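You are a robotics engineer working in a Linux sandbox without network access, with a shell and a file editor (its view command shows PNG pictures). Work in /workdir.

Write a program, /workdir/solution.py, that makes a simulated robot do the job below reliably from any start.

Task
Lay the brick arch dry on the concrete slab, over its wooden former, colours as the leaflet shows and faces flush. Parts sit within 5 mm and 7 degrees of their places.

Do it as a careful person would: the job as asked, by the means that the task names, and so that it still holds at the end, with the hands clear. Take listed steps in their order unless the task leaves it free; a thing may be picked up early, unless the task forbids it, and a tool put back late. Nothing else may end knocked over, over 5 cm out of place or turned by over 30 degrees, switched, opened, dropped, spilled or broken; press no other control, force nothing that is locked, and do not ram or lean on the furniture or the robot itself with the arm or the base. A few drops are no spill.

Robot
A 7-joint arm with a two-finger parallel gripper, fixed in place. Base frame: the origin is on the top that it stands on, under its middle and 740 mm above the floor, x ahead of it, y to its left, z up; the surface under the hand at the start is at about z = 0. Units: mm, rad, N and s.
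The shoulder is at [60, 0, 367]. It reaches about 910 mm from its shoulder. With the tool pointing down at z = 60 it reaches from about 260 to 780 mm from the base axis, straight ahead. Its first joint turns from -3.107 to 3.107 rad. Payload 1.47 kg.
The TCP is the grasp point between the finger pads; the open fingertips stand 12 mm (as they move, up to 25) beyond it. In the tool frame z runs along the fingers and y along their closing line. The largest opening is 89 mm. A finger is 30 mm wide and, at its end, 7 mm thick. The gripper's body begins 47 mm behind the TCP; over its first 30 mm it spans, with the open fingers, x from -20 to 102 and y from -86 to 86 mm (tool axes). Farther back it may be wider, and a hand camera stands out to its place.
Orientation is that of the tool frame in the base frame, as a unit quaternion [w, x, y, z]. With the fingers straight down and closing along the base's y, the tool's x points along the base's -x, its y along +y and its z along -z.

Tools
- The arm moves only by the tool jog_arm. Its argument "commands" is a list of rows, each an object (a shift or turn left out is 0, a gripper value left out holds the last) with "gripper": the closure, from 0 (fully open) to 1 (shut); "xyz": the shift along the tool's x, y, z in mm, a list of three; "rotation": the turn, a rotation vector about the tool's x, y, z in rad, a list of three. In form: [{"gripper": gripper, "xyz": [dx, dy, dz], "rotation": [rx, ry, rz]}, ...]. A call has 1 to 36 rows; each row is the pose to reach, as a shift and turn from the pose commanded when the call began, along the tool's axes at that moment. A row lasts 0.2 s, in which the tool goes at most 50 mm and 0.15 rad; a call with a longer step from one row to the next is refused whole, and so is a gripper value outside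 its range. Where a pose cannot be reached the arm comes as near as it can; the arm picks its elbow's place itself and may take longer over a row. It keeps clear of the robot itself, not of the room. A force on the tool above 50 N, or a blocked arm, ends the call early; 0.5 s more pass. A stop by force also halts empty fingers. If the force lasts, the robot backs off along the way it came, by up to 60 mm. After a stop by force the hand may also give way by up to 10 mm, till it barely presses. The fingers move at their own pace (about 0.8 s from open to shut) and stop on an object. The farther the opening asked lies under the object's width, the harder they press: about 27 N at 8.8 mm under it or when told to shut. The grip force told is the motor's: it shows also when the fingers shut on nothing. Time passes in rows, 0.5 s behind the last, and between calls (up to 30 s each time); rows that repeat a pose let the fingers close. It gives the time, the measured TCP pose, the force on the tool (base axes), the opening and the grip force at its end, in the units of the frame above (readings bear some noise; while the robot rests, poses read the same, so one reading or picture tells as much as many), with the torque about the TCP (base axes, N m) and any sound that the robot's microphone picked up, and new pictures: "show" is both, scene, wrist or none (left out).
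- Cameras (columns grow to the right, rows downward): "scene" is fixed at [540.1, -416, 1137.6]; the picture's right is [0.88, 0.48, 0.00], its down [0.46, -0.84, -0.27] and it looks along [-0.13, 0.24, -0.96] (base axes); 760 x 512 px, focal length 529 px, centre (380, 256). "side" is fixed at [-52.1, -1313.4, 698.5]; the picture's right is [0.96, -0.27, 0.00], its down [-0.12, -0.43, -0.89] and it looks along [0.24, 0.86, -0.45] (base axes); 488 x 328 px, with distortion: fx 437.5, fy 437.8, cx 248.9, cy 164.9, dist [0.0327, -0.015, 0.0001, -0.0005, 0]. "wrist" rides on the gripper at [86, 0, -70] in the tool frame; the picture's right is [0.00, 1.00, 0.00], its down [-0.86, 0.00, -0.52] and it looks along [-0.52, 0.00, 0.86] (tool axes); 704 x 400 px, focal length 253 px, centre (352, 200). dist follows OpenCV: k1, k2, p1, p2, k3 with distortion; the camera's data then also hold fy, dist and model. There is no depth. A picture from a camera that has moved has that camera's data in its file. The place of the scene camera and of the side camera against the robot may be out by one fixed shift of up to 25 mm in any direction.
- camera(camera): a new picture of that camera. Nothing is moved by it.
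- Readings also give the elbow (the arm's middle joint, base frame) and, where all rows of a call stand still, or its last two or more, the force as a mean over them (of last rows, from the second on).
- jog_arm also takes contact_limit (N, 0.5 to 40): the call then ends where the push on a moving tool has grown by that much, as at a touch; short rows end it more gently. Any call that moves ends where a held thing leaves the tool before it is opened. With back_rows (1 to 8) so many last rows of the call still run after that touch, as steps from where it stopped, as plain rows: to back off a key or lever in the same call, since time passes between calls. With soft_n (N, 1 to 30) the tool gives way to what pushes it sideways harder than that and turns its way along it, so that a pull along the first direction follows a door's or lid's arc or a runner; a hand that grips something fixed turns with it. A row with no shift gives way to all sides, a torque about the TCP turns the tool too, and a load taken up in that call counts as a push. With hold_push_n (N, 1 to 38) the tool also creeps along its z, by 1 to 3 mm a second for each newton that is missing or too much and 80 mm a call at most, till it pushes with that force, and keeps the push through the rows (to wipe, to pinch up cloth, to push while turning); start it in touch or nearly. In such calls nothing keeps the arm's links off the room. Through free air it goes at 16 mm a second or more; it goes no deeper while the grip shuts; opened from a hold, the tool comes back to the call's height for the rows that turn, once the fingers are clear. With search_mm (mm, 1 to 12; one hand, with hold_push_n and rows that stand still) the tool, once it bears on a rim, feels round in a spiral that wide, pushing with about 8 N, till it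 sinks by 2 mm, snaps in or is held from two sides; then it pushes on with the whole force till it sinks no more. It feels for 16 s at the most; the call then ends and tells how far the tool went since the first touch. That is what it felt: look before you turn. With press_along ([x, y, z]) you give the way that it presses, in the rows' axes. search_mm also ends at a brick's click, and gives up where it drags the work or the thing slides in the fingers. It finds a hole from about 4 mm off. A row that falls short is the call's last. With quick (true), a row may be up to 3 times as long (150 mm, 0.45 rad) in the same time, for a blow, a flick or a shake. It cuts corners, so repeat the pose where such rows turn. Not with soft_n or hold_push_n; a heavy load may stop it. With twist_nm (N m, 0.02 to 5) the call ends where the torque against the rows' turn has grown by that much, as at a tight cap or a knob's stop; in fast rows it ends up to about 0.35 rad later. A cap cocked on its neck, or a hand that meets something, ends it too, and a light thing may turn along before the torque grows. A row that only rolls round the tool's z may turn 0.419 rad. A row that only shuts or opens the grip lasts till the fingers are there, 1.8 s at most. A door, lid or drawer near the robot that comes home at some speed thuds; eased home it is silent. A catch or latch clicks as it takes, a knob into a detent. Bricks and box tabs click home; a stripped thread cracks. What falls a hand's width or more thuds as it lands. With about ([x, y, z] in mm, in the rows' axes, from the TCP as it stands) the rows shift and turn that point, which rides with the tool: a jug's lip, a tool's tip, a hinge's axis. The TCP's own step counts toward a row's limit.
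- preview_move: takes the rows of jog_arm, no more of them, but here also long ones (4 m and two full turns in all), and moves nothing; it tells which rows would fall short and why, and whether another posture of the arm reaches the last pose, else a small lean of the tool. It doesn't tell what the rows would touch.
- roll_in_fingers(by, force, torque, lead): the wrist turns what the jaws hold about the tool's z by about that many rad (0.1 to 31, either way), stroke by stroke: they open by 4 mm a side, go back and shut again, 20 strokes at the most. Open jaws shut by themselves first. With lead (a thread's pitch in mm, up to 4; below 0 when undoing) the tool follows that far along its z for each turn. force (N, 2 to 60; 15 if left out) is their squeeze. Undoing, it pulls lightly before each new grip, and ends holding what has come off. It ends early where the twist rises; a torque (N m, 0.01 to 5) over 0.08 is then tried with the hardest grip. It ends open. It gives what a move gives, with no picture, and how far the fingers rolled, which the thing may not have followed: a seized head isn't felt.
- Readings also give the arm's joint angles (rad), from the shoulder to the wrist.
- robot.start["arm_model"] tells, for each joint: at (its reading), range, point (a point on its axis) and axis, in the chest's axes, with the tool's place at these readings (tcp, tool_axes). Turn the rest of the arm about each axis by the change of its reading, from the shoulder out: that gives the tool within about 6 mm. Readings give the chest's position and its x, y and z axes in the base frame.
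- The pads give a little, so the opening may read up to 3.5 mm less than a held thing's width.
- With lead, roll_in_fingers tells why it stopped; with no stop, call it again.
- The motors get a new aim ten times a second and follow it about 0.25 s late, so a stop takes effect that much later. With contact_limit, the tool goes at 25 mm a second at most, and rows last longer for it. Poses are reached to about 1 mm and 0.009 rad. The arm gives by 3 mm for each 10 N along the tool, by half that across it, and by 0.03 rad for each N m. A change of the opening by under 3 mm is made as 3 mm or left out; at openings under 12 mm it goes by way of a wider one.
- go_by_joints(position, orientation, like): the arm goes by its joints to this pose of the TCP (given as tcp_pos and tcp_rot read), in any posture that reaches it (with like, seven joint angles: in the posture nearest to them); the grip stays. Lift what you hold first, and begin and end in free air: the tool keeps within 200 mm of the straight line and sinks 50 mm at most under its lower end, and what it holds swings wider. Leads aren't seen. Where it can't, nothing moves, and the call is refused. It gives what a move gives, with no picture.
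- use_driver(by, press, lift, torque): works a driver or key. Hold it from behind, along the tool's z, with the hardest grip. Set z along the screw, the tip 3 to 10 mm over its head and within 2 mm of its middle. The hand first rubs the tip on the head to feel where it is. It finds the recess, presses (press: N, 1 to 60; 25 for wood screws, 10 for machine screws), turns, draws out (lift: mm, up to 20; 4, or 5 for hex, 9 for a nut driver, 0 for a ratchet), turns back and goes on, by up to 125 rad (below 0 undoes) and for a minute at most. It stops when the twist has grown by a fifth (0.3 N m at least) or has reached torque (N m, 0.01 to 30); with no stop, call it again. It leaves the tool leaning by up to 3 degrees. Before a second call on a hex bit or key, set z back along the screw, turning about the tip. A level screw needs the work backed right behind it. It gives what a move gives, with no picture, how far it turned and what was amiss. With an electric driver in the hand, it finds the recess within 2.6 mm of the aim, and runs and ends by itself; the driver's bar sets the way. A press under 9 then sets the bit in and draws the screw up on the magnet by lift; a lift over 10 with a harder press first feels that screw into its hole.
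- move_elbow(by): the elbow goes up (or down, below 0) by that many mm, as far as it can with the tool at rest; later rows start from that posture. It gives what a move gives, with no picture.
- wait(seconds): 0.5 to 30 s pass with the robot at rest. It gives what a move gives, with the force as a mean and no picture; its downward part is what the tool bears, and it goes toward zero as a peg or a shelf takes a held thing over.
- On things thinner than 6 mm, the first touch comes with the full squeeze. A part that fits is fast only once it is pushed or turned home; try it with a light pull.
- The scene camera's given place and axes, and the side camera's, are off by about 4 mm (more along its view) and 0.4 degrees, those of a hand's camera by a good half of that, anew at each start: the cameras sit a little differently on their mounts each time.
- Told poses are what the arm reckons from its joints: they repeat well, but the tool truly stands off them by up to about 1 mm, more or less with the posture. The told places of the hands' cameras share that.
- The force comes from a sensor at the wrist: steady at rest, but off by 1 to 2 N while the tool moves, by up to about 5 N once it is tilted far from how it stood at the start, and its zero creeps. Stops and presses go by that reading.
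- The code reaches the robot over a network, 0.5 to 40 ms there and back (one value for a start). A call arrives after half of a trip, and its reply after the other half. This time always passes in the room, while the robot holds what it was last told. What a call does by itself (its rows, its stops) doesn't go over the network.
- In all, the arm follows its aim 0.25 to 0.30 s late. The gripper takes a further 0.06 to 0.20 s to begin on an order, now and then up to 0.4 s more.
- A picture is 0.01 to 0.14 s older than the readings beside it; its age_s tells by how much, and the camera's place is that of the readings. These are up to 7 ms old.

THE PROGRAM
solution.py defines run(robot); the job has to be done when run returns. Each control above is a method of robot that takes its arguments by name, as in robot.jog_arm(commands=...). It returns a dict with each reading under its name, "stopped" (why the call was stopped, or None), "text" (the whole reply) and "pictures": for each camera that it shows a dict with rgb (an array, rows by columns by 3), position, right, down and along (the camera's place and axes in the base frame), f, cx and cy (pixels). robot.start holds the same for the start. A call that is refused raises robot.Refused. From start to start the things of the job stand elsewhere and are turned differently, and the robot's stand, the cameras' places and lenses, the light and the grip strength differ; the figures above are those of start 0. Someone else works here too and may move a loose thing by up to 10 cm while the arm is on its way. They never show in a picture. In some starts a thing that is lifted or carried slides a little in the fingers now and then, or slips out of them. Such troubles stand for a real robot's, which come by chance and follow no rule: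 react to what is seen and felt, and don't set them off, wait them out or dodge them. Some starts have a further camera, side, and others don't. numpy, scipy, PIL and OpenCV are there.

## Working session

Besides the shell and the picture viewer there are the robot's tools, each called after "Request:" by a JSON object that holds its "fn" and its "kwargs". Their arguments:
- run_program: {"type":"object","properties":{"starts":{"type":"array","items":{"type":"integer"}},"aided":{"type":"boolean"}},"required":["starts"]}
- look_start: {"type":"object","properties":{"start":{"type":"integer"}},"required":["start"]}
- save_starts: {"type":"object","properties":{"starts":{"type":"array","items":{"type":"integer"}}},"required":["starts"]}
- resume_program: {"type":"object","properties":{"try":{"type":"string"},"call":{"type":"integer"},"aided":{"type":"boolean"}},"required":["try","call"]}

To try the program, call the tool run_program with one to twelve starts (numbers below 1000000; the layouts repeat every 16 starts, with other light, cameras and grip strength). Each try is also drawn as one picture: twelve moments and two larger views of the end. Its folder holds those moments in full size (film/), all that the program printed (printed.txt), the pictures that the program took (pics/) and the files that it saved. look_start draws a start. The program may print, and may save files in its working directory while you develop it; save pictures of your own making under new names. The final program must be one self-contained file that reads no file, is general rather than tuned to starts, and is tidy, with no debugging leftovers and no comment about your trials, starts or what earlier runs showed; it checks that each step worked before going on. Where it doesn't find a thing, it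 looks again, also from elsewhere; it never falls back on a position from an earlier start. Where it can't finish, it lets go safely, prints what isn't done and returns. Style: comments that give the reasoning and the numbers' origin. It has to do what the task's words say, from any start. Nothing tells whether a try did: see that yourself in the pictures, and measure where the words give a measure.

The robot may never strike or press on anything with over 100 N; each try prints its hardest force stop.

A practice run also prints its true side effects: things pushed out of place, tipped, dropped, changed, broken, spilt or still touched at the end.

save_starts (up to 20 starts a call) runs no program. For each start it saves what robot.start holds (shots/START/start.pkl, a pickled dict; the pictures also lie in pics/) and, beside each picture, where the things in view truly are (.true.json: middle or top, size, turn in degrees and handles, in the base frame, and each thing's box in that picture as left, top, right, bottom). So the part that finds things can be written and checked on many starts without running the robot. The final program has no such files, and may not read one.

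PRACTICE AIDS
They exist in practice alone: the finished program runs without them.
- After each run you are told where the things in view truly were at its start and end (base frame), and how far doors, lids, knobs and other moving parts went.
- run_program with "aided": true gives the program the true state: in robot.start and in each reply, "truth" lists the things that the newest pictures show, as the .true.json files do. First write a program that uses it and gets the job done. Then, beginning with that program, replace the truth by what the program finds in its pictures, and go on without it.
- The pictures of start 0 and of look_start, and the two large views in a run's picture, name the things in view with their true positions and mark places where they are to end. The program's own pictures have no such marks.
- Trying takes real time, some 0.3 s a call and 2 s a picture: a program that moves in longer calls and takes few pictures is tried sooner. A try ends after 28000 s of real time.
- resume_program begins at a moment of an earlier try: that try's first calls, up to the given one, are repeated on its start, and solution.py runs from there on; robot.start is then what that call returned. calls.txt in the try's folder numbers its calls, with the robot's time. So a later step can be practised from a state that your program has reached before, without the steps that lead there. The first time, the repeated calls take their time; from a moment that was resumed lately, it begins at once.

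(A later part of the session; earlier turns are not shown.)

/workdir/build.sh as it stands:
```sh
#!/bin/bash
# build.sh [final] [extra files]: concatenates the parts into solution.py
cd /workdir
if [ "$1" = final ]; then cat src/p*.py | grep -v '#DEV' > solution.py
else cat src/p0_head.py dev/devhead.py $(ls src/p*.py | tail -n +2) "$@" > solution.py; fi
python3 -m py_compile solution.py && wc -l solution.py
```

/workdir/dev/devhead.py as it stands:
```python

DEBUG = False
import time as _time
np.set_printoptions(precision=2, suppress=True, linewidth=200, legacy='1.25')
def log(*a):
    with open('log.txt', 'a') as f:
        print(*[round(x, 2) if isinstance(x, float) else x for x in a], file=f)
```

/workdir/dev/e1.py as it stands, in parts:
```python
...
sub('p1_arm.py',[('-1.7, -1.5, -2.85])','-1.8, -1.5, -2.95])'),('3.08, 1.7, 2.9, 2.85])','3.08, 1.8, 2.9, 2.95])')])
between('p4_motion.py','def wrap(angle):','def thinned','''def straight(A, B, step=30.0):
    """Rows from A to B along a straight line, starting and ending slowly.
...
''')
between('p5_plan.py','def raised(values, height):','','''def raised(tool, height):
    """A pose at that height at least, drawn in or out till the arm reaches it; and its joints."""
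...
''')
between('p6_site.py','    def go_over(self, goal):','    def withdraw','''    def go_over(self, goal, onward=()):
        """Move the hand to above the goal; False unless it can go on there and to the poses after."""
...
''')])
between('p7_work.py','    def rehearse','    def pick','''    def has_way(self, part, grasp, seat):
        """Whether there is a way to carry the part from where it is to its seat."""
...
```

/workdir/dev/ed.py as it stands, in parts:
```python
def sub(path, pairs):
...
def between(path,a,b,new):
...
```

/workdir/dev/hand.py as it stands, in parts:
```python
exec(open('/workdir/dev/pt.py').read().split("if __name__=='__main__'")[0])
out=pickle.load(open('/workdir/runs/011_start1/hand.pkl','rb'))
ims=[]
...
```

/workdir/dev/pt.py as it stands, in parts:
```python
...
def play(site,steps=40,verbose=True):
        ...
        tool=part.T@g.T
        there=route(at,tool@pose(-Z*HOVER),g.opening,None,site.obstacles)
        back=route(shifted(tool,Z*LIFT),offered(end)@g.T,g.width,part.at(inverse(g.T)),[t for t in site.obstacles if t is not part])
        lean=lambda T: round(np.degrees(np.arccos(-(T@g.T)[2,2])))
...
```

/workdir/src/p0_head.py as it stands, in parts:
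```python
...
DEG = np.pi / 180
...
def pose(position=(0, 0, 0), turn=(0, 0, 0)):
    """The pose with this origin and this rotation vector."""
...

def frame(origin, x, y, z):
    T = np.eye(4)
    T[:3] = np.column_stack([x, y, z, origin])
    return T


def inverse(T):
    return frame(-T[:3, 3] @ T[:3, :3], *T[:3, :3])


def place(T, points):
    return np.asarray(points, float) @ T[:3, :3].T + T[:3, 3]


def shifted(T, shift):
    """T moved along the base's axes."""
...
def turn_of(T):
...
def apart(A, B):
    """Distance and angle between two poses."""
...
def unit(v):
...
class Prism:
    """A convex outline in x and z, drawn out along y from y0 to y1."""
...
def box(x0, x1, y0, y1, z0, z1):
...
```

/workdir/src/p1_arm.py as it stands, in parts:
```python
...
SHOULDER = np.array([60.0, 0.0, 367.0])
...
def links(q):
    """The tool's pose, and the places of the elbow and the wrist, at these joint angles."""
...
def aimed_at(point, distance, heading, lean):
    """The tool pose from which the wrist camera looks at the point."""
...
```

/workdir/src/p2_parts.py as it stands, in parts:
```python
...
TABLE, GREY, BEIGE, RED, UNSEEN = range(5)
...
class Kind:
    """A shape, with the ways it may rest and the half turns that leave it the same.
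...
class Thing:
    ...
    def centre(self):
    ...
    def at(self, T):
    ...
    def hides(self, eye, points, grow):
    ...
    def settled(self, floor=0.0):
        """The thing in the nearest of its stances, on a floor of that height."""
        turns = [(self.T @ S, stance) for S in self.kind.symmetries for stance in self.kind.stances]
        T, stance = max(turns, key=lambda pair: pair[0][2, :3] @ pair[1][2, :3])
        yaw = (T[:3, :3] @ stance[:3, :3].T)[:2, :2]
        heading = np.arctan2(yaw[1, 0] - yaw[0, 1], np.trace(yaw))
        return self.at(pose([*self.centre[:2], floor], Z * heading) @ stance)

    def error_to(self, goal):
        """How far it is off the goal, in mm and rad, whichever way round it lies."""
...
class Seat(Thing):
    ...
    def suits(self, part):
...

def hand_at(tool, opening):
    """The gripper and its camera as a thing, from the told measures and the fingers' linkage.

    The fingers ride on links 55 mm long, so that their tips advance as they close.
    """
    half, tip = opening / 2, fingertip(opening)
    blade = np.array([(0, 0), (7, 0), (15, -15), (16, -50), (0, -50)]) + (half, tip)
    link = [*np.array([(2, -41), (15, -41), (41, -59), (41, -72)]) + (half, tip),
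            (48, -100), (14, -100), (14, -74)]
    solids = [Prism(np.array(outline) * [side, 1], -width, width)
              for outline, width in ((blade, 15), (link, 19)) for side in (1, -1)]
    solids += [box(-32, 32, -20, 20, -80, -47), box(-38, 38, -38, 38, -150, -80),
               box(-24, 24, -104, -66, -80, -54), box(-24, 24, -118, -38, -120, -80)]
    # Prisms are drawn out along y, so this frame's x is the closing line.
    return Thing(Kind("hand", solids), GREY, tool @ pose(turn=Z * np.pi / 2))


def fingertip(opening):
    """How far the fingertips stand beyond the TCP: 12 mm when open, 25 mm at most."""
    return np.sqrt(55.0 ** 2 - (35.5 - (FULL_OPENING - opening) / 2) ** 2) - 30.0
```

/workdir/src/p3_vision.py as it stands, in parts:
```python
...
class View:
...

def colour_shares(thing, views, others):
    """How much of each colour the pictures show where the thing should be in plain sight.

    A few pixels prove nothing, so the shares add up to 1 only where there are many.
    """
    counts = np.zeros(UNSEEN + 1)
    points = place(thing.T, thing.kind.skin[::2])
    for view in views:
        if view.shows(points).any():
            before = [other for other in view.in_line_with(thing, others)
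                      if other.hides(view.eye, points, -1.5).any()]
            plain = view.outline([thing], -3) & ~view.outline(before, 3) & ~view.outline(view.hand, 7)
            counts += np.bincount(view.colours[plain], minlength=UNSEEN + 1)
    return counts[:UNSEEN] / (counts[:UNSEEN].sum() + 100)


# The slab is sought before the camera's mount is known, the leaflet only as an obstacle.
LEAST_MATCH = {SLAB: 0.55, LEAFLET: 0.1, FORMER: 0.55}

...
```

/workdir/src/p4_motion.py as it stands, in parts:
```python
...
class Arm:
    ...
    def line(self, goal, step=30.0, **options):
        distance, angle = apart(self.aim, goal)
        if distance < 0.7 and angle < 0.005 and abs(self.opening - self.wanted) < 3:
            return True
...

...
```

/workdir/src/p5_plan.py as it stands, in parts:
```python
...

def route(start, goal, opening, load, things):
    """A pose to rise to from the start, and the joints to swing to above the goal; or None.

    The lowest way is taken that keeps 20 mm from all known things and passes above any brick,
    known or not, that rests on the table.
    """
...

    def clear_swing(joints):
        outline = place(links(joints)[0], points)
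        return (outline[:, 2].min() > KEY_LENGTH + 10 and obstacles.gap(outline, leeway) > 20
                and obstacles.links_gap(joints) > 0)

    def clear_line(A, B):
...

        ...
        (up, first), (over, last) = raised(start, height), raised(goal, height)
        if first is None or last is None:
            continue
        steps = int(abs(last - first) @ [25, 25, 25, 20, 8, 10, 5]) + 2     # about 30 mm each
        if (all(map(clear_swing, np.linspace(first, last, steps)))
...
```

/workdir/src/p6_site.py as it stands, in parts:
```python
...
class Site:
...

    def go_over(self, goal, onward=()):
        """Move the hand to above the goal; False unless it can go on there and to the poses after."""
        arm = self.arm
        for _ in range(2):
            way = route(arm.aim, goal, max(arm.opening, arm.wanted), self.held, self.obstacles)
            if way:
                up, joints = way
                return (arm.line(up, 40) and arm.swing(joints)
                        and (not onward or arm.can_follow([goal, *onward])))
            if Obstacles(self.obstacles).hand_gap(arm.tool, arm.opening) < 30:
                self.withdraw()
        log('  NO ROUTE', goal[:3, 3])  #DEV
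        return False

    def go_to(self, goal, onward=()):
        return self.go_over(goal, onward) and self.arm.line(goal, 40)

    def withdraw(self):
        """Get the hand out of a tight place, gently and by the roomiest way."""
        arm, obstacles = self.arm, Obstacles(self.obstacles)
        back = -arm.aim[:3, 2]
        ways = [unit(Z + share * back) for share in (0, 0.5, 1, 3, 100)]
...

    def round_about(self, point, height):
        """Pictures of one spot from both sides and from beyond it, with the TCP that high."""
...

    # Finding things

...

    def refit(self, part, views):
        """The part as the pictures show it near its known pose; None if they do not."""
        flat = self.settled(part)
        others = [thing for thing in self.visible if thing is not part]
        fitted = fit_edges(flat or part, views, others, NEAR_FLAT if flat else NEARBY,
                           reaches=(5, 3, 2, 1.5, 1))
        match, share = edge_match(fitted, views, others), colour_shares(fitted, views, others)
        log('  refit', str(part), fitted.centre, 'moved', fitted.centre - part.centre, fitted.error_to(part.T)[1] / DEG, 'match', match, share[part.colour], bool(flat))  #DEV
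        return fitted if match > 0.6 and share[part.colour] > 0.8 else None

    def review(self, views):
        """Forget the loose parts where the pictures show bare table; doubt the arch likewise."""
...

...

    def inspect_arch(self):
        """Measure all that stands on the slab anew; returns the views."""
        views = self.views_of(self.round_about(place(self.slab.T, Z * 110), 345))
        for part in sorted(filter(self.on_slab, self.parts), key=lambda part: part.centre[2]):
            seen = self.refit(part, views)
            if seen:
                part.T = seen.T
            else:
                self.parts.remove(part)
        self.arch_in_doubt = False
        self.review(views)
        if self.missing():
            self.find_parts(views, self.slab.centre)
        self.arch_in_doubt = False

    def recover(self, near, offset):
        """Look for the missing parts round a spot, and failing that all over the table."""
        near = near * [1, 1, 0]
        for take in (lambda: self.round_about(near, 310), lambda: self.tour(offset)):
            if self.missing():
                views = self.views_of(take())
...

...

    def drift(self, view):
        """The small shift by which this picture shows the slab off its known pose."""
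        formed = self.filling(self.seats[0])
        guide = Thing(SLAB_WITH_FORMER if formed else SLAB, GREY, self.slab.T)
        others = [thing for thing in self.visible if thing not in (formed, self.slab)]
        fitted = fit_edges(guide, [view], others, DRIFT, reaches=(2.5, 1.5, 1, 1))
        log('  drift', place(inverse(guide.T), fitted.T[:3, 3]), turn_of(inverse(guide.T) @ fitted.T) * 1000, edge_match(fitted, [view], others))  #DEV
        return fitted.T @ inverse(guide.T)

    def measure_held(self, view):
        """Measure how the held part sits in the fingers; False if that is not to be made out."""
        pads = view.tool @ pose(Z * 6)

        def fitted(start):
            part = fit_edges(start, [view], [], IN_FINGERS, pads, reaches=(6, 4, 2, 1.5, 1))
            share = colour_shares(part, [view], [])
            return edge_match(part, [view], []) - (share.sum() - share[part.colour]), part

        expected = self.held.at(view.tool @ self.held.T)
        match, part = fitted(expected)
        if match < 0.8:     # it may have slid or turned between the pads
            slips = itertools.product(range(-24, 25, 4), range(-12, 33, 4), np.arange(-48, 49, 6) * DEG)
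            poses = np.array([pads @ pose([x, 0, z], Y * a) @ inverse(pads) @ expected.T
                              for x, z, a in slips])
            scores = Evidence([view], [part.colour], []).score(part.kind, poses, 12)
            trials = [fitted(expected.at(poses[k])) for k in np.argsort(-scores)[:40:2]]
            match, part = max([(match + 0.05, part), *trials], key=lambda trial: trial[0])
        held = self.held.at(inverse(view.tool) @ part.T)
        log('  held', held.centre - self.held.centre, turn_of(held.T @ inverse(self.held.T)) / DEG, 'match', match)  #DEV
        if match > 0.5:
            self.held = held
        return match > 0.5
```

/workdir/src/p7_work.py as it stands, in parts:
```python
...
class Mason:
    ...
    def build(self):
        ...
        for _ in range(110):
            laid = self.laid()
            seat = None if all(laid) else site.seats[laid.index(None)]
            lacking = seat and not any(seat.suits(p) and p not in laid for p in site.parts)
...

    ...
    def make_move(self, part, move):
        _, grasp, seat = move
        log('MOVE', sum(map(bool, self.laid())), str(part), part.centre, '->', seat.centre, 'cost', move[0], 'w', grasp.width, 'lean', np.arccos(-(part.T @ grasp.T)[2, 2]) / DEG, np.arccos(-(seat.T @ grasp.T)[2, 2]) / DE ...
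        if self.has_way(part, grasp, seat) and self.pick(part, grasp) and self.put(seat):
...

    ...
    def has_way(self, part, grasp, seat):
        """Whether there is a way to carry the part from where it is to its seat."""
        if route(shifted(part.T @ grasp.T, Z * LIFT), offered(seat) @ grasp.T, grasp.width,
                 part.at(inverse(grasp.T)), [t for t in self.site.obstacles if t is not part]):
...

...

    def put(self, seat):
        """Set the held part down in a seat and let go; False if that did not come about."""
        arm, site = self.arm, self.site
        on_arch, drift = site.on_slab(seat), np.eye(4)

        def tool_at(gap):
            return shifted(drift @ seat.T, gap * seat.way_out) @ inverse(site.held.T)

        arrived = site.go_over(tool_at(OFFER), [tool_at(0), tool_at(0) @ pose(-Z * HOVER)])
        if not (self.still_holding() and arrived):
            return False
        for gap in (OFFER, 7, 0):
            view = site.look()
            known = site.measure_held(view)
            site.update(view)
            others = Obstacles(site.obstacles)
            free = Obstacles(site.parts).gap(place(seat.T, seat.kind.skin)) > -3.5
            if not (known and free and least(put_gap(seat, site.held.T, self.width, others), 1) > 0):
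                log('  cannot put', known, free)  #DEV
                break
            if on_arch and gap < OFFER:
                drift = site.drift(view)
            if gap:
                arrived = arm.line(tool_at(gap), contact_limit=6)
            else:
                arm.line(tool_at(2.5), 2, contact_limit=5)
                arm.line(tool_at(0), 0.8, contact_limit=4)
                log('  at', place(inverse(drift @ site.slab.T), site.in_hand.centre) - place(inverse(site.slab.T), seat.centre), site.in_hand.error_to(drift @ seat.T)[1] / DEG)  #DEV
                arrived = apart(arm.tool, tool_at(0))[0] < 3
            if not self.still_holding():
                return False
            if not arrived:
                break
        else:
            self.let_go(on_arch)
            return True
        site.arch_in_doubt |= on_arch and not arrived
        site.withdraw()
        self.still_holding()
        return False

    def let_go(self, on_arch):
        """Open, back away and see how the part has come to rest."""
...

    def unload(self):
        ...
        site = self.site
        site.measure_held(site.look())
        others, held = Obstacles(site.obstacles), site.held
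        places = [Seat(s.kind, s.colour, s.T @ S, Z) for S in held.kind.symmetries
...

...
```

```bash
cd /workdir; grep -B4 "passed its limit" runs/010_start0/log.txt | grep -v MISHAP | cut -c1-170 | head -40; ls runs/010_start1/pics | grep wrist.png | sed -n 20,30p
```

```text
    jog 1371.9 5 [ -22.7 -514.9  155.3] err [1.1 0.3 0.1] 8.64 F [-1.   0.2 -0.2] w 68.5 elb 361 
MOVE 2 red straight brick [ 420.65 -181.96   15.05] -> [ 279.22 -153.62   36.71] cost 0.7 w 50.0 lean 10.06 10.0 real 4940.38
    jog swing 1374.1 [ 243.3 -321.3   27.4] err [0.27 0.7  0.17] 3.27 jerr 0.05 w 68.5 
    jog swing 1375.4 [ 260.1 -299.8   15.8] err [-32.72 -71.61  -7.42] 527.78 jerr 0.55 w 73.9 the force on the tool passed its limit at 59 N (the readings are from after
--
    jog 1466.3 5 [  86.6 -401.2  158.9] err [ 0.3 -0.3  0.2] 2.83 F [-0.8 -0.2 -0.9] w 68.5 elb 389 
MOVE 3 beige straight brick [  86.85 -401.45   15.16] -> [ 279.22 -153.62   66.71] cost 0.64 w 50.0 lean 0.01 0.0 real 5044.9
    jog swing 1468.5 [   2.1 -212.4   28.2] err [-3.26  0.69  3.3 ] 11.39 jerr 0.02 w 70.4 
    jog swing 1469.6 [   4.  -207.6   31.6] err [-82.83 193.93 -98.41] 1522.21 jerr 0.78 w 72.0 the force on the tool passed its limit at 66 N (the readings are from afte
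--
    jog 2411.5 5 [ 135.8 -475.   163.8] err [ 0.2 -0.6  0.6] 2.0 F [-1.3 -0.8 -0.9] w 68.5 elb 356 
  gone beige wedge brick [ -45.35 -370.56   36.14] [0.58 0.01 0.4  0.  ]
found 16 missing
MOVE 5 red straight brick [ 135.94 -475.84   15.14] -> [ 279.22 -153.62   96.71] cost 0.73 w 50.0 lean 9.93 10.0 real 6054.14
    jog swing 2413.7 [  28.6 -360.9   54.8] err [-12.5  -28.59  30.25] 332.67 jerr 0.32 w 75.5 the force on the tool passed its limit at 92 N (the readings are from after
--
    jog 2785.1 36 [415.7 163.9 114.3] err [-2.25  2.7   1.88] 360.1 F [-1.4 -0.8 -0.4] w 68.5 elb 367 
    jog 2788.3 5 [415.3 163.1 174. ] err [-0.4 -0.8 -0.3] 1.99 F [-1.9 -1.1 -0.6] w 68.5 elb 377 
MOVE 13 red wedge brick [408.56 171.6   36.11] -> [335.04 -97.87 225.5 ] cost 0.06 w 50.0 lean 9.95 10.0 real 6443.48
    jog swing 2790.0 [336.   31.5 101.2] err [45.5  31.31 25.61] 290.9 jerr 0.21 w 68.5 the force on the tool passed its limit at 121 N (the readings are from after the s
    jog 2793.2 5 [336.   31.8 161.9] err [0.  0.3 0.7] 5.96 F [-1.6 -1.2 -0.9] w 68.5 elb 301 
MOVE 13 red wedge brick [339.26  91.75  36.18] -> [335.04 -97.87 225.5 ] cost 0.07 w 50.0 lean 10.0 10.0 real 6448.71
    jog 2796.9 5 [336.3  32.  221.9] err [0.3  0.35 0.35] 2.17 F [-1.7 -0.9 -1. ] w 68.5 elb 293 
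    jog swing 2799.4 [237.9 -28.6 127.3] err [ 18.05 -22.85  29.  ] 1260.46 jerr 0.96 w 68.5 the force on the tool passed its limit at 54 N (the readings are from after t
    jog 2802.7 5 [262.3 -25.5 182.6] err [-0.26 -0.59  0.73] 3.35 F [-1.7 -1.3 -1.5] w 68.5 elb 151 
  doubt beige wedge brick [ 308.18 -124.9   202.92] [0.39 0.39 0.21 0.  ]
    jog 2806.0 5 [262.1 -25.2 242.5] err [-0.33  0.01  0.26] 1.68 F [-1.7 -1.3 -1.7] w 88.3 elb 135 
    jog 2807.2 3 [262.7 -25.1 279.8] err [ 0.43  0.1  -0.2 ] 0.84 F [-1.9 -1.2 -1.6] w 88.3 elb 139 
    jog swing 2809.0 [265.8 -12.4 221.1] err [-27.34 -25.55  -1.54] 693.49 jerr 0.54 w 88.3 the force on the tool passed its limit at 73 N (the readings are from after th
065_wrist.png
076_wrist.png
078_wrist.png
081_wrist.png
087_wrist.png
093_wrist.png
097_wrist.png
1001_wrist.png
1003_wrist.png
1005_wrist.png
1010_wrist.png
```

```bash
cd /workdir; c=$(grep "camera" runs/010_start1/calls.txt | awk '($2>103 && $2<106)||($2>1508 && $2<1526)||($2>1477&&$2<1486){printf "runs/010_start1/pics/%03d_wrist.png ", $1}'); echo $c; python3 dev/mont.py v/a.png 2 1.0 $c
```

```text
runs/010_start1/pics/072_wrist.png runs/010_start1/pics/979_wrist.png runs/010_start1/pics/984_wrist.png runs/010_start1/pics/1004_wrist.png runs/010_start1/pics/1006_wrist.png runs/010_start1/pics/1008_wrist.png runs/010_start1/pics/1013_wrist.png[ WARN:0@0.009] global loadsave.cpp:275 findDecoder imread_('runs/010_start1/pics/072_wrist.png'): can't open/read file: check file path/integrity
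[ WARN:0@0.009] global loadsave.cpp:275 findDecoder imread_('runs/010_start1/pics/979_wrist.png'): can't open/read file: check file path/integrity
[ WARN:0@0.009] global loadsave.cpp:275 findDecoder imread_('runs/010_start1/pics/984_wrist.png'): can't open/read file: check file path/integrity
[ WARN:0@0.009] global loadsave.cpp:275 findDecoder imread_('runs/010_start1/pics/1004_wrist.png'): can't open/read file: check file path/integrity
[ WARN:0@0.009] global loadsave.cpp:275 findDecoder imread_('runs/010_start1/pics/1006_wrist.png'): can't open/read file: check file path/integrity
[ WARN:0@0.009] global loadsave.cpp:275 findDecoder imread_('runs/010_start1/pics/1008_wrist.png'): can't open/read file: check file path/integrity
[ WARN:0@0.009] global loadsave.cpp:275 findDecoder imread_('runs/010_start1/pics/1013_wrist.png'): can't open/read file: check file path/integrity
Traceback (most recent call last):
  File "/workdir/dev/mont.py", line 11, in <module>
    mont(sys.argv[4:],sys.argv[1],int(sys.argv[2]),float(sys.argv[3]))
    ~~~~^^^^^^^^^^^^^^^^^^^^^^^^^^^^^^^^^^^^^^^^^^^^^^^^^^^^^^^^^^^^^^
  File "/workdir/dev/mont.py", line 4, in mont
    ims=[cv2.resize(i,None,fx=scale,fy=scale,interpolation=cv2.INTER_CUBIC if scale>1 else cv2.INTER_AREA) for i in ims]
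         ~~~~~~~~~~^^^^^^^^^^^^^^^^^^^^^^^^^^^^^^^^^^^^^^^^^^^^^^^^^^^^^^^^^^^^^^^^^^^^^^^^^^^^^^^^^^^^^^^
cv2.error: OpenCV(4.12.0) /io/opencv/modules/imgproc/src/resize.cpp:4208: error: (-215:Assertion failed) !ssize.empty() in function 'resize'
```

View /workdir/v/a.png

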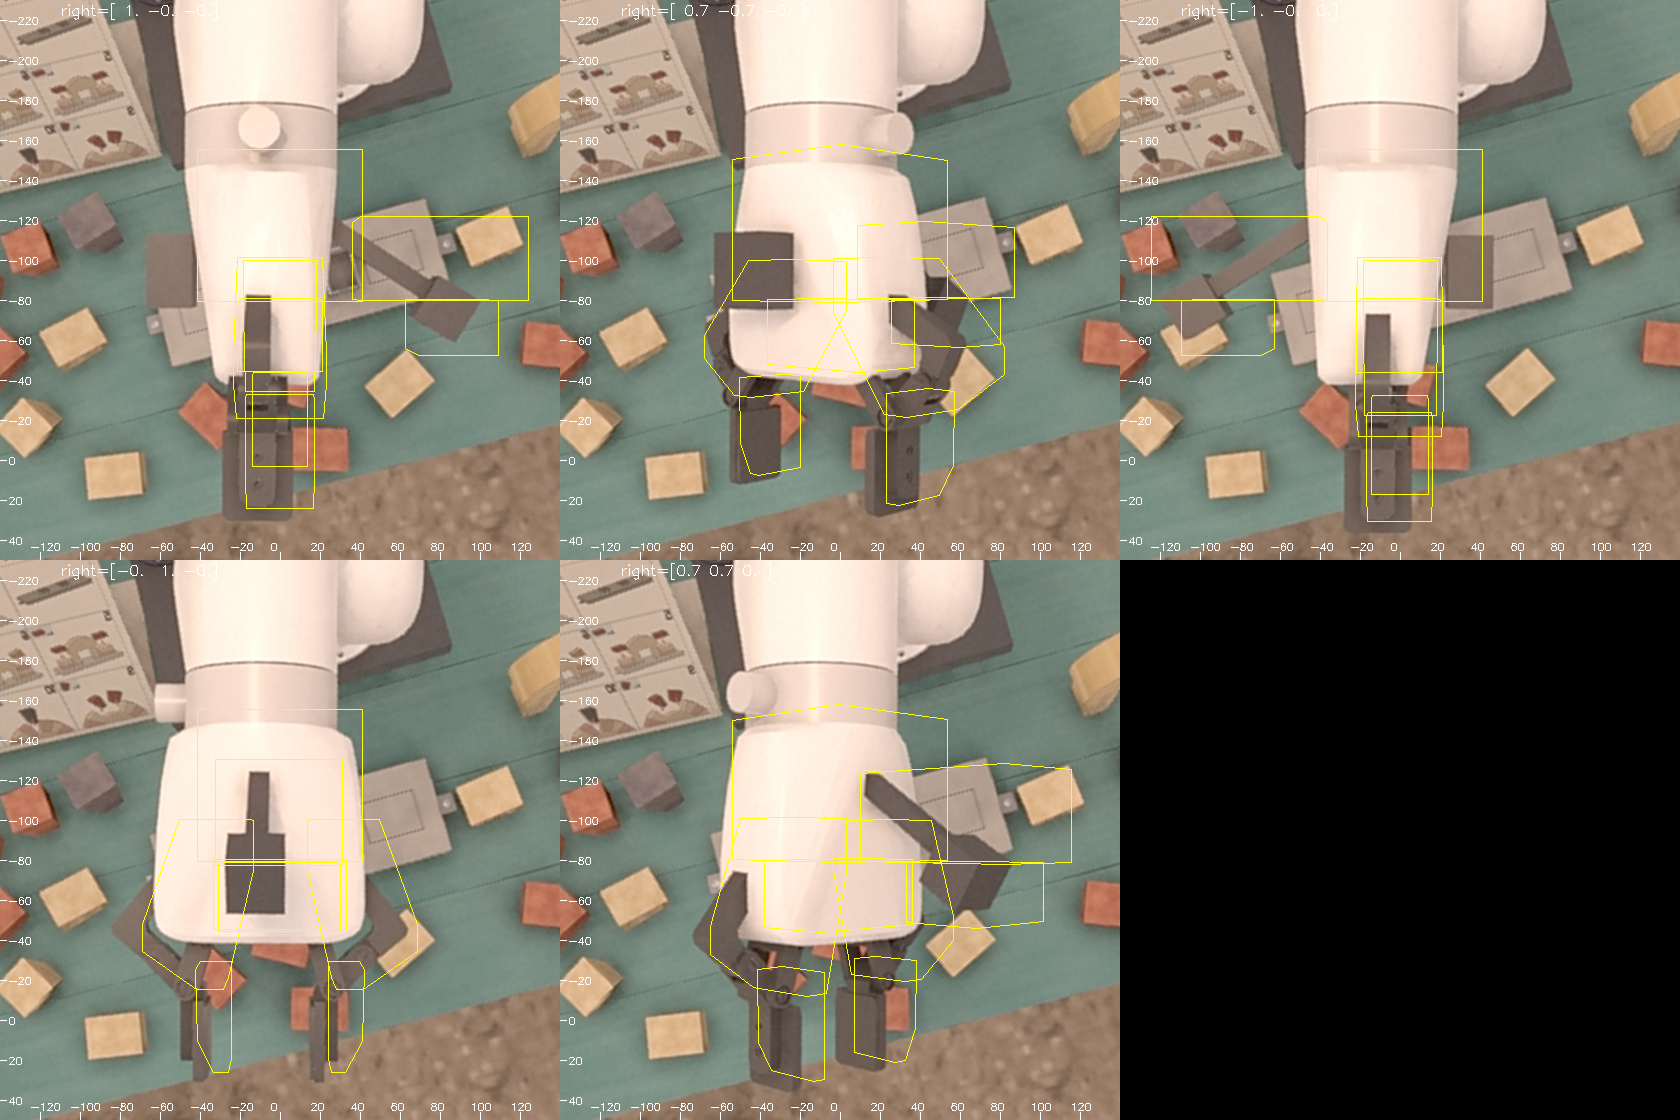

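```bash
cd /workdir; cat > dev/pics.py <<'EOF'
# pics.py run cols scale t0-t1 ...: montage of the wrist pictures taken in these spans of robot time -> v/a.png
import sys,glob,cv2,numpy as np,os
def listing(run):
    ts=[float(l.split()[1]) for l in open(run+'/calls.txt') if l.split()[-1]=='camera']
    fs=sorted(glob.glob(run+'/pics/*_wrist.png'),key=lambda f:int(os.path.basename(f).split('_')[0]))[1:]
    return list(zip(ts,fs))
if __name__=='__main__':
    run='/workdir/runs/'+sys.argv[1]; cols=int(sys.argv[2]); sc=float(sys.argv[3]); ims=[]
    for t,f in listing(run):
        if any(float(a.split('-')[0])<=t<=float(a.split('-')[1]) for a in sys.argv[4:]):
            im=cv2.resize(cv2.imread(f),None,fx=sc,fy=sc,interpolation=cv2.INTER_AREA if sc<1 else cv2.INTER_CUBIC)
            cv2.putText(im,f'{t} {os.path.basename(f)[:-10]}',(4,14),0,.5,(0,255,255)); ims.append(im)
    ims+=[ims[0]*0]*(-len(ims)%cols)
    cv2.imwrite('/workdir/v/a.png',np.vstack([np.hstack(ims[k:k+cols]) for k in range(0,len(ims),cols)]))
EOF
python3 dev/pics.py 010_start1 3 0.7 93-106 1508-1526 1477-1479
```

```text
(no output)
```

View /workdir/v/a.png

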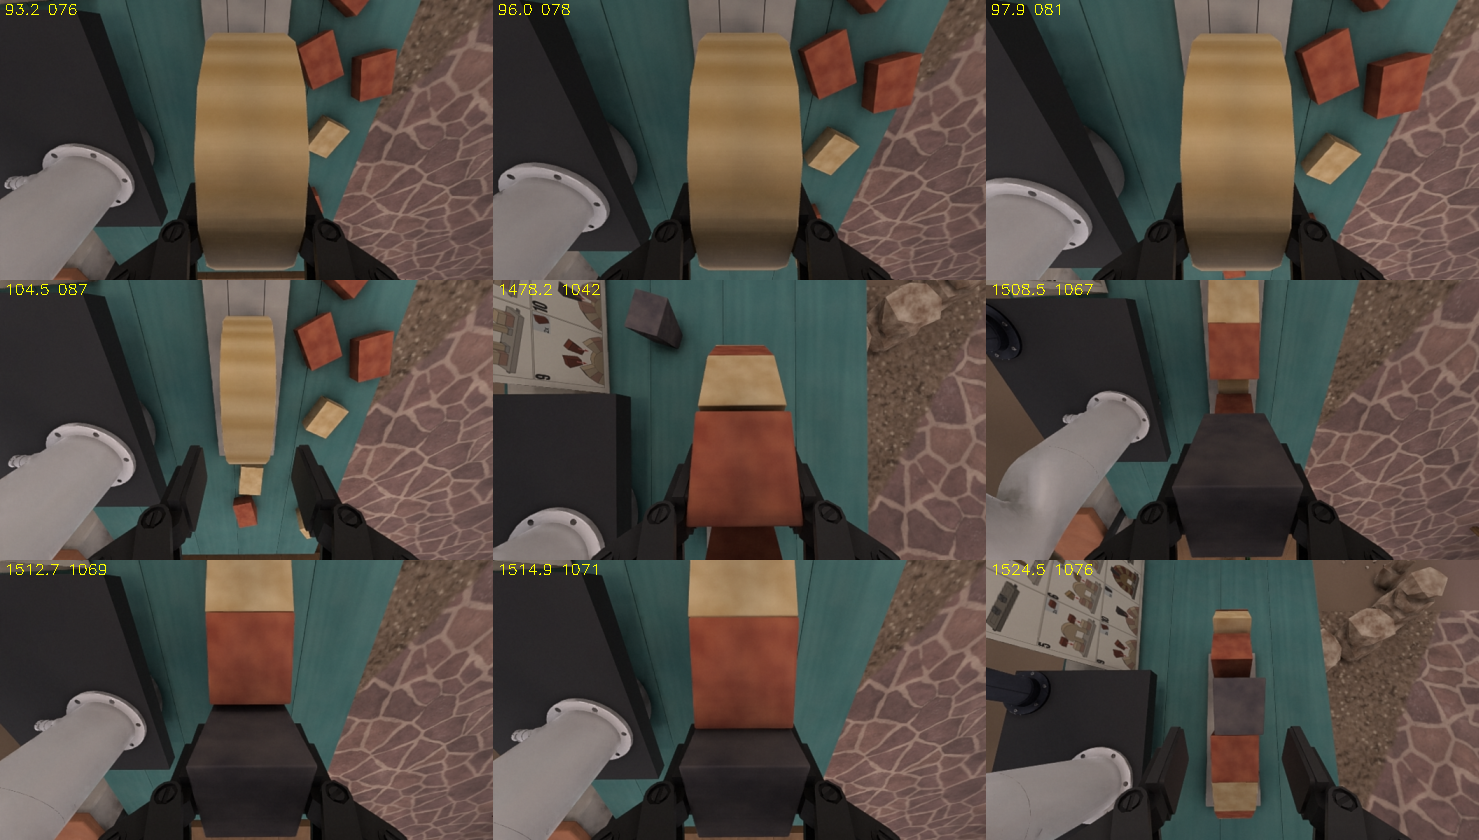

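```bash
cd /workdir/dev; cat > e2.py <<'EOF'
from ed import *
sub('p0_head.py',[('''def frame(origin, x, y, z):
    T = np.eye(4)
    T[:3] = np.column_stack([x, y, z, origin])
    return T


def inverse(T):
    return frame(-T[:3, 3] @ T[:3, :3], *T[:3, :3])
''','''def frame(origin, x, y, z):
    """The pose with these axes, which rounding may have left a little out of square."""
    left, _, right = np.linalg.svd(np.column_stack([x, y, z]))
    T = np.eye(4)
    T[:3, :3], T[:3, 3] = left @ right, origin
    return T


def inverse(T):
    back = np.eye(4)
    back[:3, :3], back[:3, 3] = T[:3, :3].T, -T[:3, 3] @ T[:3, :3]
    return back
''')])
sub('p2_parts.py',[('''        turns = [(self.T @ S, stance) for S in self.kind.symmetries for stance in self.kind.stances]
        T, stance = max(turns, key=lambda pair: pair[0][2, :3] @ pair[1][2, :3])
        yaw = (T[:3, :3] @ stance[:3, :3].T)[:2, :2]
''','''        stance = max((stance @ S for S in self.kind.symmetries for stance in self.kind.stances),
                     key=lambda stance: stance[2, :3] @ self.T[2, :3])
        yaw = (self.T[:3, :3] @ stance[:3, :3].T)[:2, :2]
''')])
between('p2_parts.py','def hand_at(tool, opening):','def fingertip','''def hand_at(tool, opening):
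    """The gripper as a thing, from the told measures and from pictures of it.

    First come the two fingers and their links, which are 55 mm long, so that the tips advance as
    they close; then the body, the camera on its bracket, and the block across from the camera.
    """
    half, tip = opening / 2, fingertip(opening)
    blade = np.array([(0, 0), (7, 0), (15, -10), (16, -50), (0, -50)]) + (half, tip)
    link = [*np.array([(2, -41), (15, -41)]) + (half, tip), (54 + 0.72 * half, -44),
            (54 + 0.72 * half, -62), (52, -90), (14, -90), (14, -74)]
    solids = [Prism(np.array(outline) * [side, 1], -width, width)
              for outline, width in ((blade, 15), (link, 19)) for side in (1, -1)]
    solids += [box(-53, 53, -23, 23, -80, -45), box(-53, 53, -36, 36, -150, -80),
               box(-15, 15, -108, -72, -100, -58), box(-8, 8, -90, -36, -126, -88),
               box(-15, 15, 36, 57, -118, -81)]
    # Prisms are drawn out along y, so this frame's x is the closing line.
    return Thing(Kind("hand", solids), GREY, tool @ pose(turn=Z * np.pi / 2))


''')
between('p3_vision.py','def colour_shares','# The slab is sought','''def colour_shares(thing, views, others):
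    """How much of each colour the pictures show where the thing should be in plain sight.

    A few points prove nothing, so the shares add up to 1 only where there are many.
    """
    counts = np.zeros(UNSEEN + 1)
    skin = place(thing.T, thing.kind.skin)
    for view in views:
        if view.shows(skin).any():
            plain = view.outline([thing], -3) & ~view.outline(view.hand, 7)
            points = skin[view.sample(plain, skin) & ~thing.hides(view.eye, skin, -0.2)]
            for other in view.in_line_with(thing, others):
                points = points[~other.hides(view.eye, points, 3)]
            counts += np.bincount(view.sample(view.colours, points), minlength=UNSEEN + 1)
    return counts[:UNSEEN] / (counts[:UNSEEN].sum() + 2)


''')
sub('p5_plan.py',[('def route(start, goal, opening, load, things):','def route(start, joints, goal, opening, load, things):'),
('''    """A pose to rise to from the start, and the joints to swing to above the goal; or None.
''','''    """A pose to rise to from the start, and the joints to swing to above the goal; or None.

    joints are the angles at the start, if they are known; they hold where no rise is needed.
'''),
('''        if first is None or last is None:
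            continue
''','''        if joints is not None and height < start[2, 3] + 5:
            up, first = start, joints
        if first is None or last is None:
            continue
'''),
('''    def clear_swing(joints):
        outline = place(links(joints)[0], points)
        return (outline[:, 2].min() > KEY_LENGTH + 10 and obstacles.gap(outline, leeway) > 20
                and obstacles.links_gap(joints) > 0)
''','''    def clear_swing(angles):
        outline = place(links(angles)[0], points)
        return (outline[:, 2].min() > KEY_LENGTH + 10 and obstacles.gap(outline, leeway) > 20
                and obstacles.links_gap(angles) > 0)
''')])
between('p6_site.py','    def go_over(self, goal','    def go_to','''    def go_over(self, goal, onward=()):
        """Move the hand to above the goal; False unless it can go on there and to the poses after.

        The arm picks its posture as it rises, so the swing is planned anew after each rise.
        """
        arm, cramped = self.arm, False
        if abs(arm.wanted - arm.opening) > 3 and not self.held:
            arm.grip(arm.wanted)
        for _ in range(12):
            way = route(arm.aim, arm.joints, goal, arm.opening, self.held, self.obstacles)
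            if way and way[0] is arm.aim:
                return arm.swing(way[1]) and (not onward or arm.can_follow([goal, *onward]))
            if cramped and not way or way and not arm.line(way[0], 40):
                break
            if not way:
                cramped = True
                self.withdraw()
        log('  NO ROUTE', goal[:3, 3])  #DEV
        return False

''')
sub('p4_motion.py',[("if distance < 0.7 and angle < 0.005 and abs(self.opening - self.wanted) < 3:","if distance < 0.5 and angle < 0.005:")])
between('p6_site.py','    def round_about','    # Finding things','''    def round_about(self, point, height, slants=None):
        """Pictures of one spot with the TCP that high, at these headings and leans of the hand.

        If none are given: from both sides and from beyond it, as seen from the robot.
        """
        bearing = np.arctan2(point[1], point[0] - SHOULDER[0])
        slants = slants or [(bearing + heading, lean) for heading, lean in (
            (1.5, 0.05), (1.5, 0.8), (0, 0.05), (0, 0.7), (-1.5, 0.8), (-1.5, 0.05))]
        trials = [[aimed_at(point, d, *slant) for d in range(200, 900, 10)] for slant in slants]
        return self.pictures_from([next(T for T in poses if T[2, 3] > height) for poses in trials])

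''')
between('p6_site.py','    def refit','    def review','''    def refit(self, part, views):
        """The part as the pictures show it near its known pose; None if they do not."""
        flat = self.settled(part)
        others = [thing for thing in self.visible if thing is not part]
        fitted = fit_edges(flat or part, views, others, NEAR_FLAT if flat else NEARBY,
                           reaches=(5, 3, 2, 1.5, 1))
        match, share = edge_match(fitted, views, others), colour_shares(fitted, views, others)
        log('  refit', str(part), fitted.centre, 'moved', fitted.centre - part.centre, fitted.error_to(part.T)[1] / DEG, 'match', match, share[part.colour], share.sum(), bool(flat))  #DEV
        return fitted if match > 0.6 and share[part.colour] > 0.8 * share.sum() else None

''')
between('p6_site.py','    def inspect_arch','    def recover','''    def inspect_arch(self):
        """Measure all that stands on the slab anew, from its far face, its ends and above."""
        face = self.slab.T[:3, 1] * np.sign(self.slab.T[:3, 1] @ (self.slab.centre - SHOULDER))
        facing = np.arctan2(face[1], face[0])
        slants = [(facing + heading, lean) for heading, lean in (
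            (1.3, 0.0), (0.6, -0.3), (0, 0.6), (0, -0.3), (-0.6, -0.3), (-1.3, 0.0))]
        views = self.views_of(self.round_about(place(self.slab.T, Z * 110), 330, slants))
        for part in sorted(filter(self.on_slab, self.parts), key=lambda part: part.centre[2]):
            seen = self.refit(part, views)
            if seen:
                part.T = seen.T
            elif colour_shares(part, views, self.visible).sum() > 0.7:      # not merely hidden
                self.parts.remove(part)
        log('  ARCH', [[round(v, 1) for v in min((p.error_to(s.T) / [1, DEG] for p in self.parts if s.suits(p)), key=sum, default=[99])] for s in self.seats])  #DEV
        self.review(views)
        if self.missing():
            self.find_parts(views, self.slab.centre)
        self.arch_in_doubt = False

''')
between('p6_site.py','    def drift','','''    def drift(self, view):
        """The small shift by which this picture shows the slab and the former off their poses.

        It takes out the arm's own error near the seat. Without a plain sight of both it is nil.
        """
        former = self.filling(self.seats[0])
        guide = Thing(SLAB_WITH_FORMER, GREY, self.slab.T)
        others = [thing for thing in self.visible if thing not in (former, self.slab)]
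        fitted = fit_edges(guide, [view], others, DRIFT, reaches=(2.5, 1.5, 1, 1))
        log('  drift', place(inverse(guide.T), fitted.T[:3, 3]), turn_of(inverse(guide.T) @ fitted.T) * 1000, edge_match(fitted, [view], others))  #DEV
        plain = former and edge_match(fitted, [view], others) > 0.8
        return fitted.T @ inverse(guide.T) if plain else np.eye(4)

    def fit_held(self, view, start):
        """The held part fitted to a picture from a first guess, and how well that matches."""
        part = fit_edges(start, [view], self.parts, IN_FINGERS, view.tool @ pose(Z * 6),
                         reaches=(6, 4, 2, 1.5, 1))
        share = colour_shares(part, [view], self.parts)
        match = edge_match(part, [view], self.parts) - (share.sum() - share[part.colour])
        return match, part

    def measure_held(self, view):
        """Measure, in free air, how the part sits in the fingers; False if that does not show."""
        expected = self.held.at(view.tool @ self.held.T)
        match, part = self.fit_held(view, expected)
        if match < 0.8:     # it may have slid or turned between the pads
            pads = view.tool @ pose(Z * 6)
            slips = itertools.product(range(-24, 25, 4), range(-12, 33, 4), range(-48, 49, 6))
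            poses = np.array([pads @ pose([x, 0, z], Y * a * DEG) @ inverse(pads) @ expected.T
                              for x, z, a in slips])
            scores = Evidence([view], [part.colour], []).score(part.kind, poses, 12)
            trials = [self.fit_held(view, expected.at(poses[k])) for k in np.argsort(-scores)[:40:2]]
            match, part = max([(match + 0.1, part), *trials], key=lambda trial: trial[0])
        held = self.held.at(inverse(view.tool) @ part.T)
        log('  held', held.centre - self.held.centre, turn_of(held.T @ inverse(self.held.T)) / DEG, 'match', match)  #DEV
        if match > 0.5:
            self.held = held
        return match > 0.5

    def has_slid(self, view):
        """Whether the part no longer sits in the fingers as it was measured."""
        expected = self.held.at(view.tool @ self.held.T)
        match, part = self.fit_held(view, expected)
        log('  slid?', part.error_to(expected.T) / [1, DEG], 'match', match)  #DEV
        return match < 0.5 or (part.error_to(expected.T) > [1.5, 2 * DEG]).any()
''')
sub('p7_work.py',[('route(shifted(part.T @ grasp.T, Z * LIFT), offered','route(shifted(part.T @ grasp.T, Z * LIFT), None, offered')])
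between('p7_work.py','    def put(self, seat):','    def let_go','''    def put(self, seat):
        """Set the held part down in a seat and let go; False if that did not come about."""
        arm, site = self.arm, self.site
        for _ in range(4):
            end = seat.T @ inverse(site.held.T)
            arrived = site.go_over(offered(seat) @ inverse(site.held.T), [end, end @ pose(-Z * HOVER)])
            if not (self.still_holding() and arrived):
                return False
            view = site.look()
            known = site.measure_held(view)
            site.update(view)
            free = Obstacles(site.parts).gap(place(seat.T, seat.kind.skin)) > -3.5
            room = least(put_gap(seat, site.held.T, self.width, Obstacles(site.obstacles)), 1)
            if not (known and free and room > 0) or site.arch_in_doubt and site.on_slab(seat):
                log('  cannot put', known, free, room)  #DEV
                return False
            outcome = self.lower(seat)
            log('  outcome', outcome)  #DEV
            if outcome == "seated":
                self.let_go(site.on_slab(seat))
                return True
            if outcome == "dropped":
                return False
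            site.arch_in_doubt |= site.on_slab(seat) and outcome == "blocked"
            arm.line(shifted(arm.aim, OFFER * seat.way_out), 10, contact_limit=15)
            if not self.still_holding() or outcome == "blocked":
                return False
        return False

    def lower(self, seat):
        """Bring the held part into its seat, by sight and then by feel; says how that ended."""
        arm, site = self.arm, self.site
        drift = np.eye(4)

        def tool_at(gap):
            return shifted(drift @ seat.T, gap * seat.way_out) @ inverse(site.held.T)

        # Any turn that the measuring asks for is made up in the free air.
        arm.line(shifted(tool_at(OFFER), Z * max(arm.aim[2, 3] - tool_at(OFFER)[2, 3], 0)))
        for gap in (OFFER, 6):
            arrived = arm.line(tool_at(gap), contact_limit=6)
            if not self.still_holding():
                return "dropped"
            if not arrived:
                break
            view, free_force = site.look(), arm.force
            if site.has_slid(view):
                return "slid"
            drift = site.drift(view) if site.on_slab(seat) else drift
        if not arrived and gap == OFFER:
            return "blocked"
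        # The last of the way at 5 mm/s, for the arm stops a quarter of a second late. A part that
        # touches early is riding on a rim or a neighbour, and is eased the way that it is pushed.
        for _ in range(5):
            if apart(arm.tool, tool_at(0))[0] > 3.5:
                arm.line(tool_at(2.5), 2, contact_limit=4)
            if not arm.stopped or apart(arm.tool, tool_at(0))[0] < 3.5:
                arm.line(tool_at(0), 1, contact_limit=4)
            if not self.still_holding():
                return "dropped"
            log('  at', place(inverse(site.slab.T), site.in_hand.centre) - place(inverse(site.slab.T), seat.centre), site.in_hand.error_to(seat.T)[1] / DEG, 'F', arm.force - free_force)  #DEV
            if apart(arm.tool, tool_at(0))[0] < 2.8:
                return "seated"
            push = np.cross(seat.way_out, np.cross(arm.force - free_force, seat.way_out))
            ease = 0.7 * unit(push) * (np.linalg.norm(push) > 0.5)
            drift = shifted(drift, ease)
            arm.line(shifted(arm.aim, ease + 3 * seat.way_out))
        return "blocked"

''')
sub('p7_work.py',[('''        site.measure_held(site.look())
        others''','''        if Obstacles(site.obstacles).gap(place(site.in_hand.T, site.held.kind.skin)) < 30:
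            site.withdraw()
        if not self.still_holding():
            return
        site.measure_held(site.look())
        others'''),
("np.arccos(-(part.T @ grasp.T)[2, 2]) / DEG, np.arccos(-(seat.T @ grasp.T)[2, 2]) / DEG","round(np.arccos(-.99999 * (part.T @ grasp.T)[2, 2]) / DEG), round(np.arccos(-.99999 * (seat.T @ grasp.T)[2, 2]) / DEG)"),
("            laid = self.laid()\n            seat = None","            if _time.time() > T0 + 1700: raise Trouble('DEV time limit')  #DEV\n            laid = self.laid()\n            seat = None")])
s=open('pt.py').read()
s=s.replace('route(at,','route(at,None,').replace('route(shifted(tool,Z*LIFT),','route(shifted(tool,Z*LIFT),None,')
open('pt.py','w').write(s)
open('devhead.py','a').write('T0 = _time.time()\n')
EOF
python3 e2.py;  python3 pt.py '00[68]_start*'
```

```text
006_start4 0 ASIDE[ 219. -208.   51.]:1.8 w30 3/20 7s | 0 ASIDE[ -88. -301.   22.]:3.5 w30 40/50 | 0:0.0 w44 0/0 | 1:1.0 w50 20/20 | 2:1.0 w50 20/20 | 3:0.7 w50 10/10 | 4:0.7 w50 10/10 | 5:0.6 w50 0/0 | 6:1.7 w50 10/10 | 7:0.1 w50 0/0 | 8:0.3 w50 10/10 | 9:0.2 w50 10/10 | 10:0.5 w50 0/20 | 11:0.3 w50 20/20 | 12:0.4 w50 10/30 | 13:0.1 w50 10/10 | 14:0.1 w50 10/10 | 15 ASIDE[698. 468.  47.]:1.7 w57 20/20 | 15:0.0 w50 0/0 21
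006_start8 0:0.0 w44 0/0 | 1:1.0 w50 20/20 | 2:1.0 w50 20/20 | 3:1.3 w50 20/20 | 4 ASIDE[455. 502.  36.]:0.0 w50 0/0 | 4 ASIDE[506. 684.  15.]:3.1 w50 60/60 | 4:0.7 w50 10/10 | 5:0.6 w50 0/0 | 6:0.6 w50 0/0 | 7:0.1 w50 0/0 | 8:1.1 w50 40/40 | 9:0.2 w50 10/10 | 10:0.2 w50 0/20 | 11:0.3 w50 20/20 | TROUBLE 12 there is no way to bring a beige wedge brick 4s 17
008_start0 0:0.0 w44 0/0 | 1:1.1 w50 10/10 4s | 2:1.0 w50 20/20 | 3:0.7 w50 10/10 | 4:0.7 w50 10/10 | 5:0.6 w50 0/0 | 6:0.6 w50 0/0 | 7:0.5 w50 10/10 | 8:0.9 w50 20/20 | 9:0.2 w50 10/10 | 10:0.3 w50 0/20 | 11:0.3 w50 20/20 | 12:0.3 w50 20/20 | 13:0.1 w50 10/10 | 14:0.1 w50 10/10 | 15:0.0 w50 0/0 13
008_start1 0:0.0 w44 0/0 | 1:1.0 w50 20/20 | 2:1.0 w50 20/20 | 3:0.7 w50 10/10 | 4:0.7 w50 10/10 | 5:0.7 w50 10/10 | 6:0.7 w50 10/10 | 7:0.1 w50 0/0 | 8:0.1 w50 0/0 | 9:0.2 w50 10/10 | 10:0.5 w50 0/20 | 11:0.3 w50 20/20 | 12:0.3 w50 20/20 | 13:0.1 w50 10/10 | 14:0.1 w50 10/10 | 15:0.0 w50 0/0 9
```

```bash
cd /workdir; ./build.sh; cat > dev/summ.py <<'EOF'
# summ.py glob: the unusual events of each try
import sys,glob,re,os
for run in sorted(glob.glob('/workdir/runs/'+sys.argv[1]),key=lambda r:(r.split('_start')[0],int(r.split('_start')[1]))):
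    if not os.path.exists(run+'/log.txt'): continue
    L=open(run+'/log.txt').read().splitlines(); ev=[]; k='-'; t=0; laid=[]; arch=''
    for l in L:
        w=l.split()
        if not w: continue
        if w[0]=='jog': t=w[2] if w[1]=='swing' else w[1]
        tag=None
        if w[0]=='MOVE': k=w[1]; n=locals().get('n',0)+1
        elif w[0] in('MISHAP','DROPPED','doubt','gone','cannot','NO','REFUSED','preview','no'): tag=w[0]
        elif w[0]=='outcome' and w[1]!='seated': tag=w[1]
        elif w[0]=='found' and (w[1]!='16' or k!='-'): tag='found'+w[1]
        elif w[0]=='ARCH': arch=l; tag='ARCH'
        elif w[0]=='LAID' and w[1]=='[]': tag='aside'
        elif w[0]=='held':
            v=[float(x) for x in re.findall(r'-?\d+\.?\d*',l)]
            if max(map(abs,v[:6]))>2.5: tag=f'slide({max(map(abs,v[:3])):.0f}mm,{max(map(abs,v[3:6])):.0f}d,m{v[6]})'
        if 'passed its limit' in l and w[0]=='jog': tag='FORCE'
        if tag: ev.append(f'{k}@{float(t):.0f}:{tag}')
    e=[[float(x) for x in p.split(',')] for p in re.findall(r'\[([\d., ]+)\]',arch)]
    st=[float(l.split()[1]) for l in L if l.split()[:1] in(['start'],['end'])]
    print(run[14:],'moves',sum(l.startswith('MOVE') for l in L),'real',round((st[-1]-st[0])%10000),'worst',e and (max(x[0] for x in e),max(x[-1] for x in e)),' '.join(ev[:int(sys.argv[2]) if len(sys.argv)>2 else 14]),len(ev))
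EOF
```

```text
1875 solution.py
```

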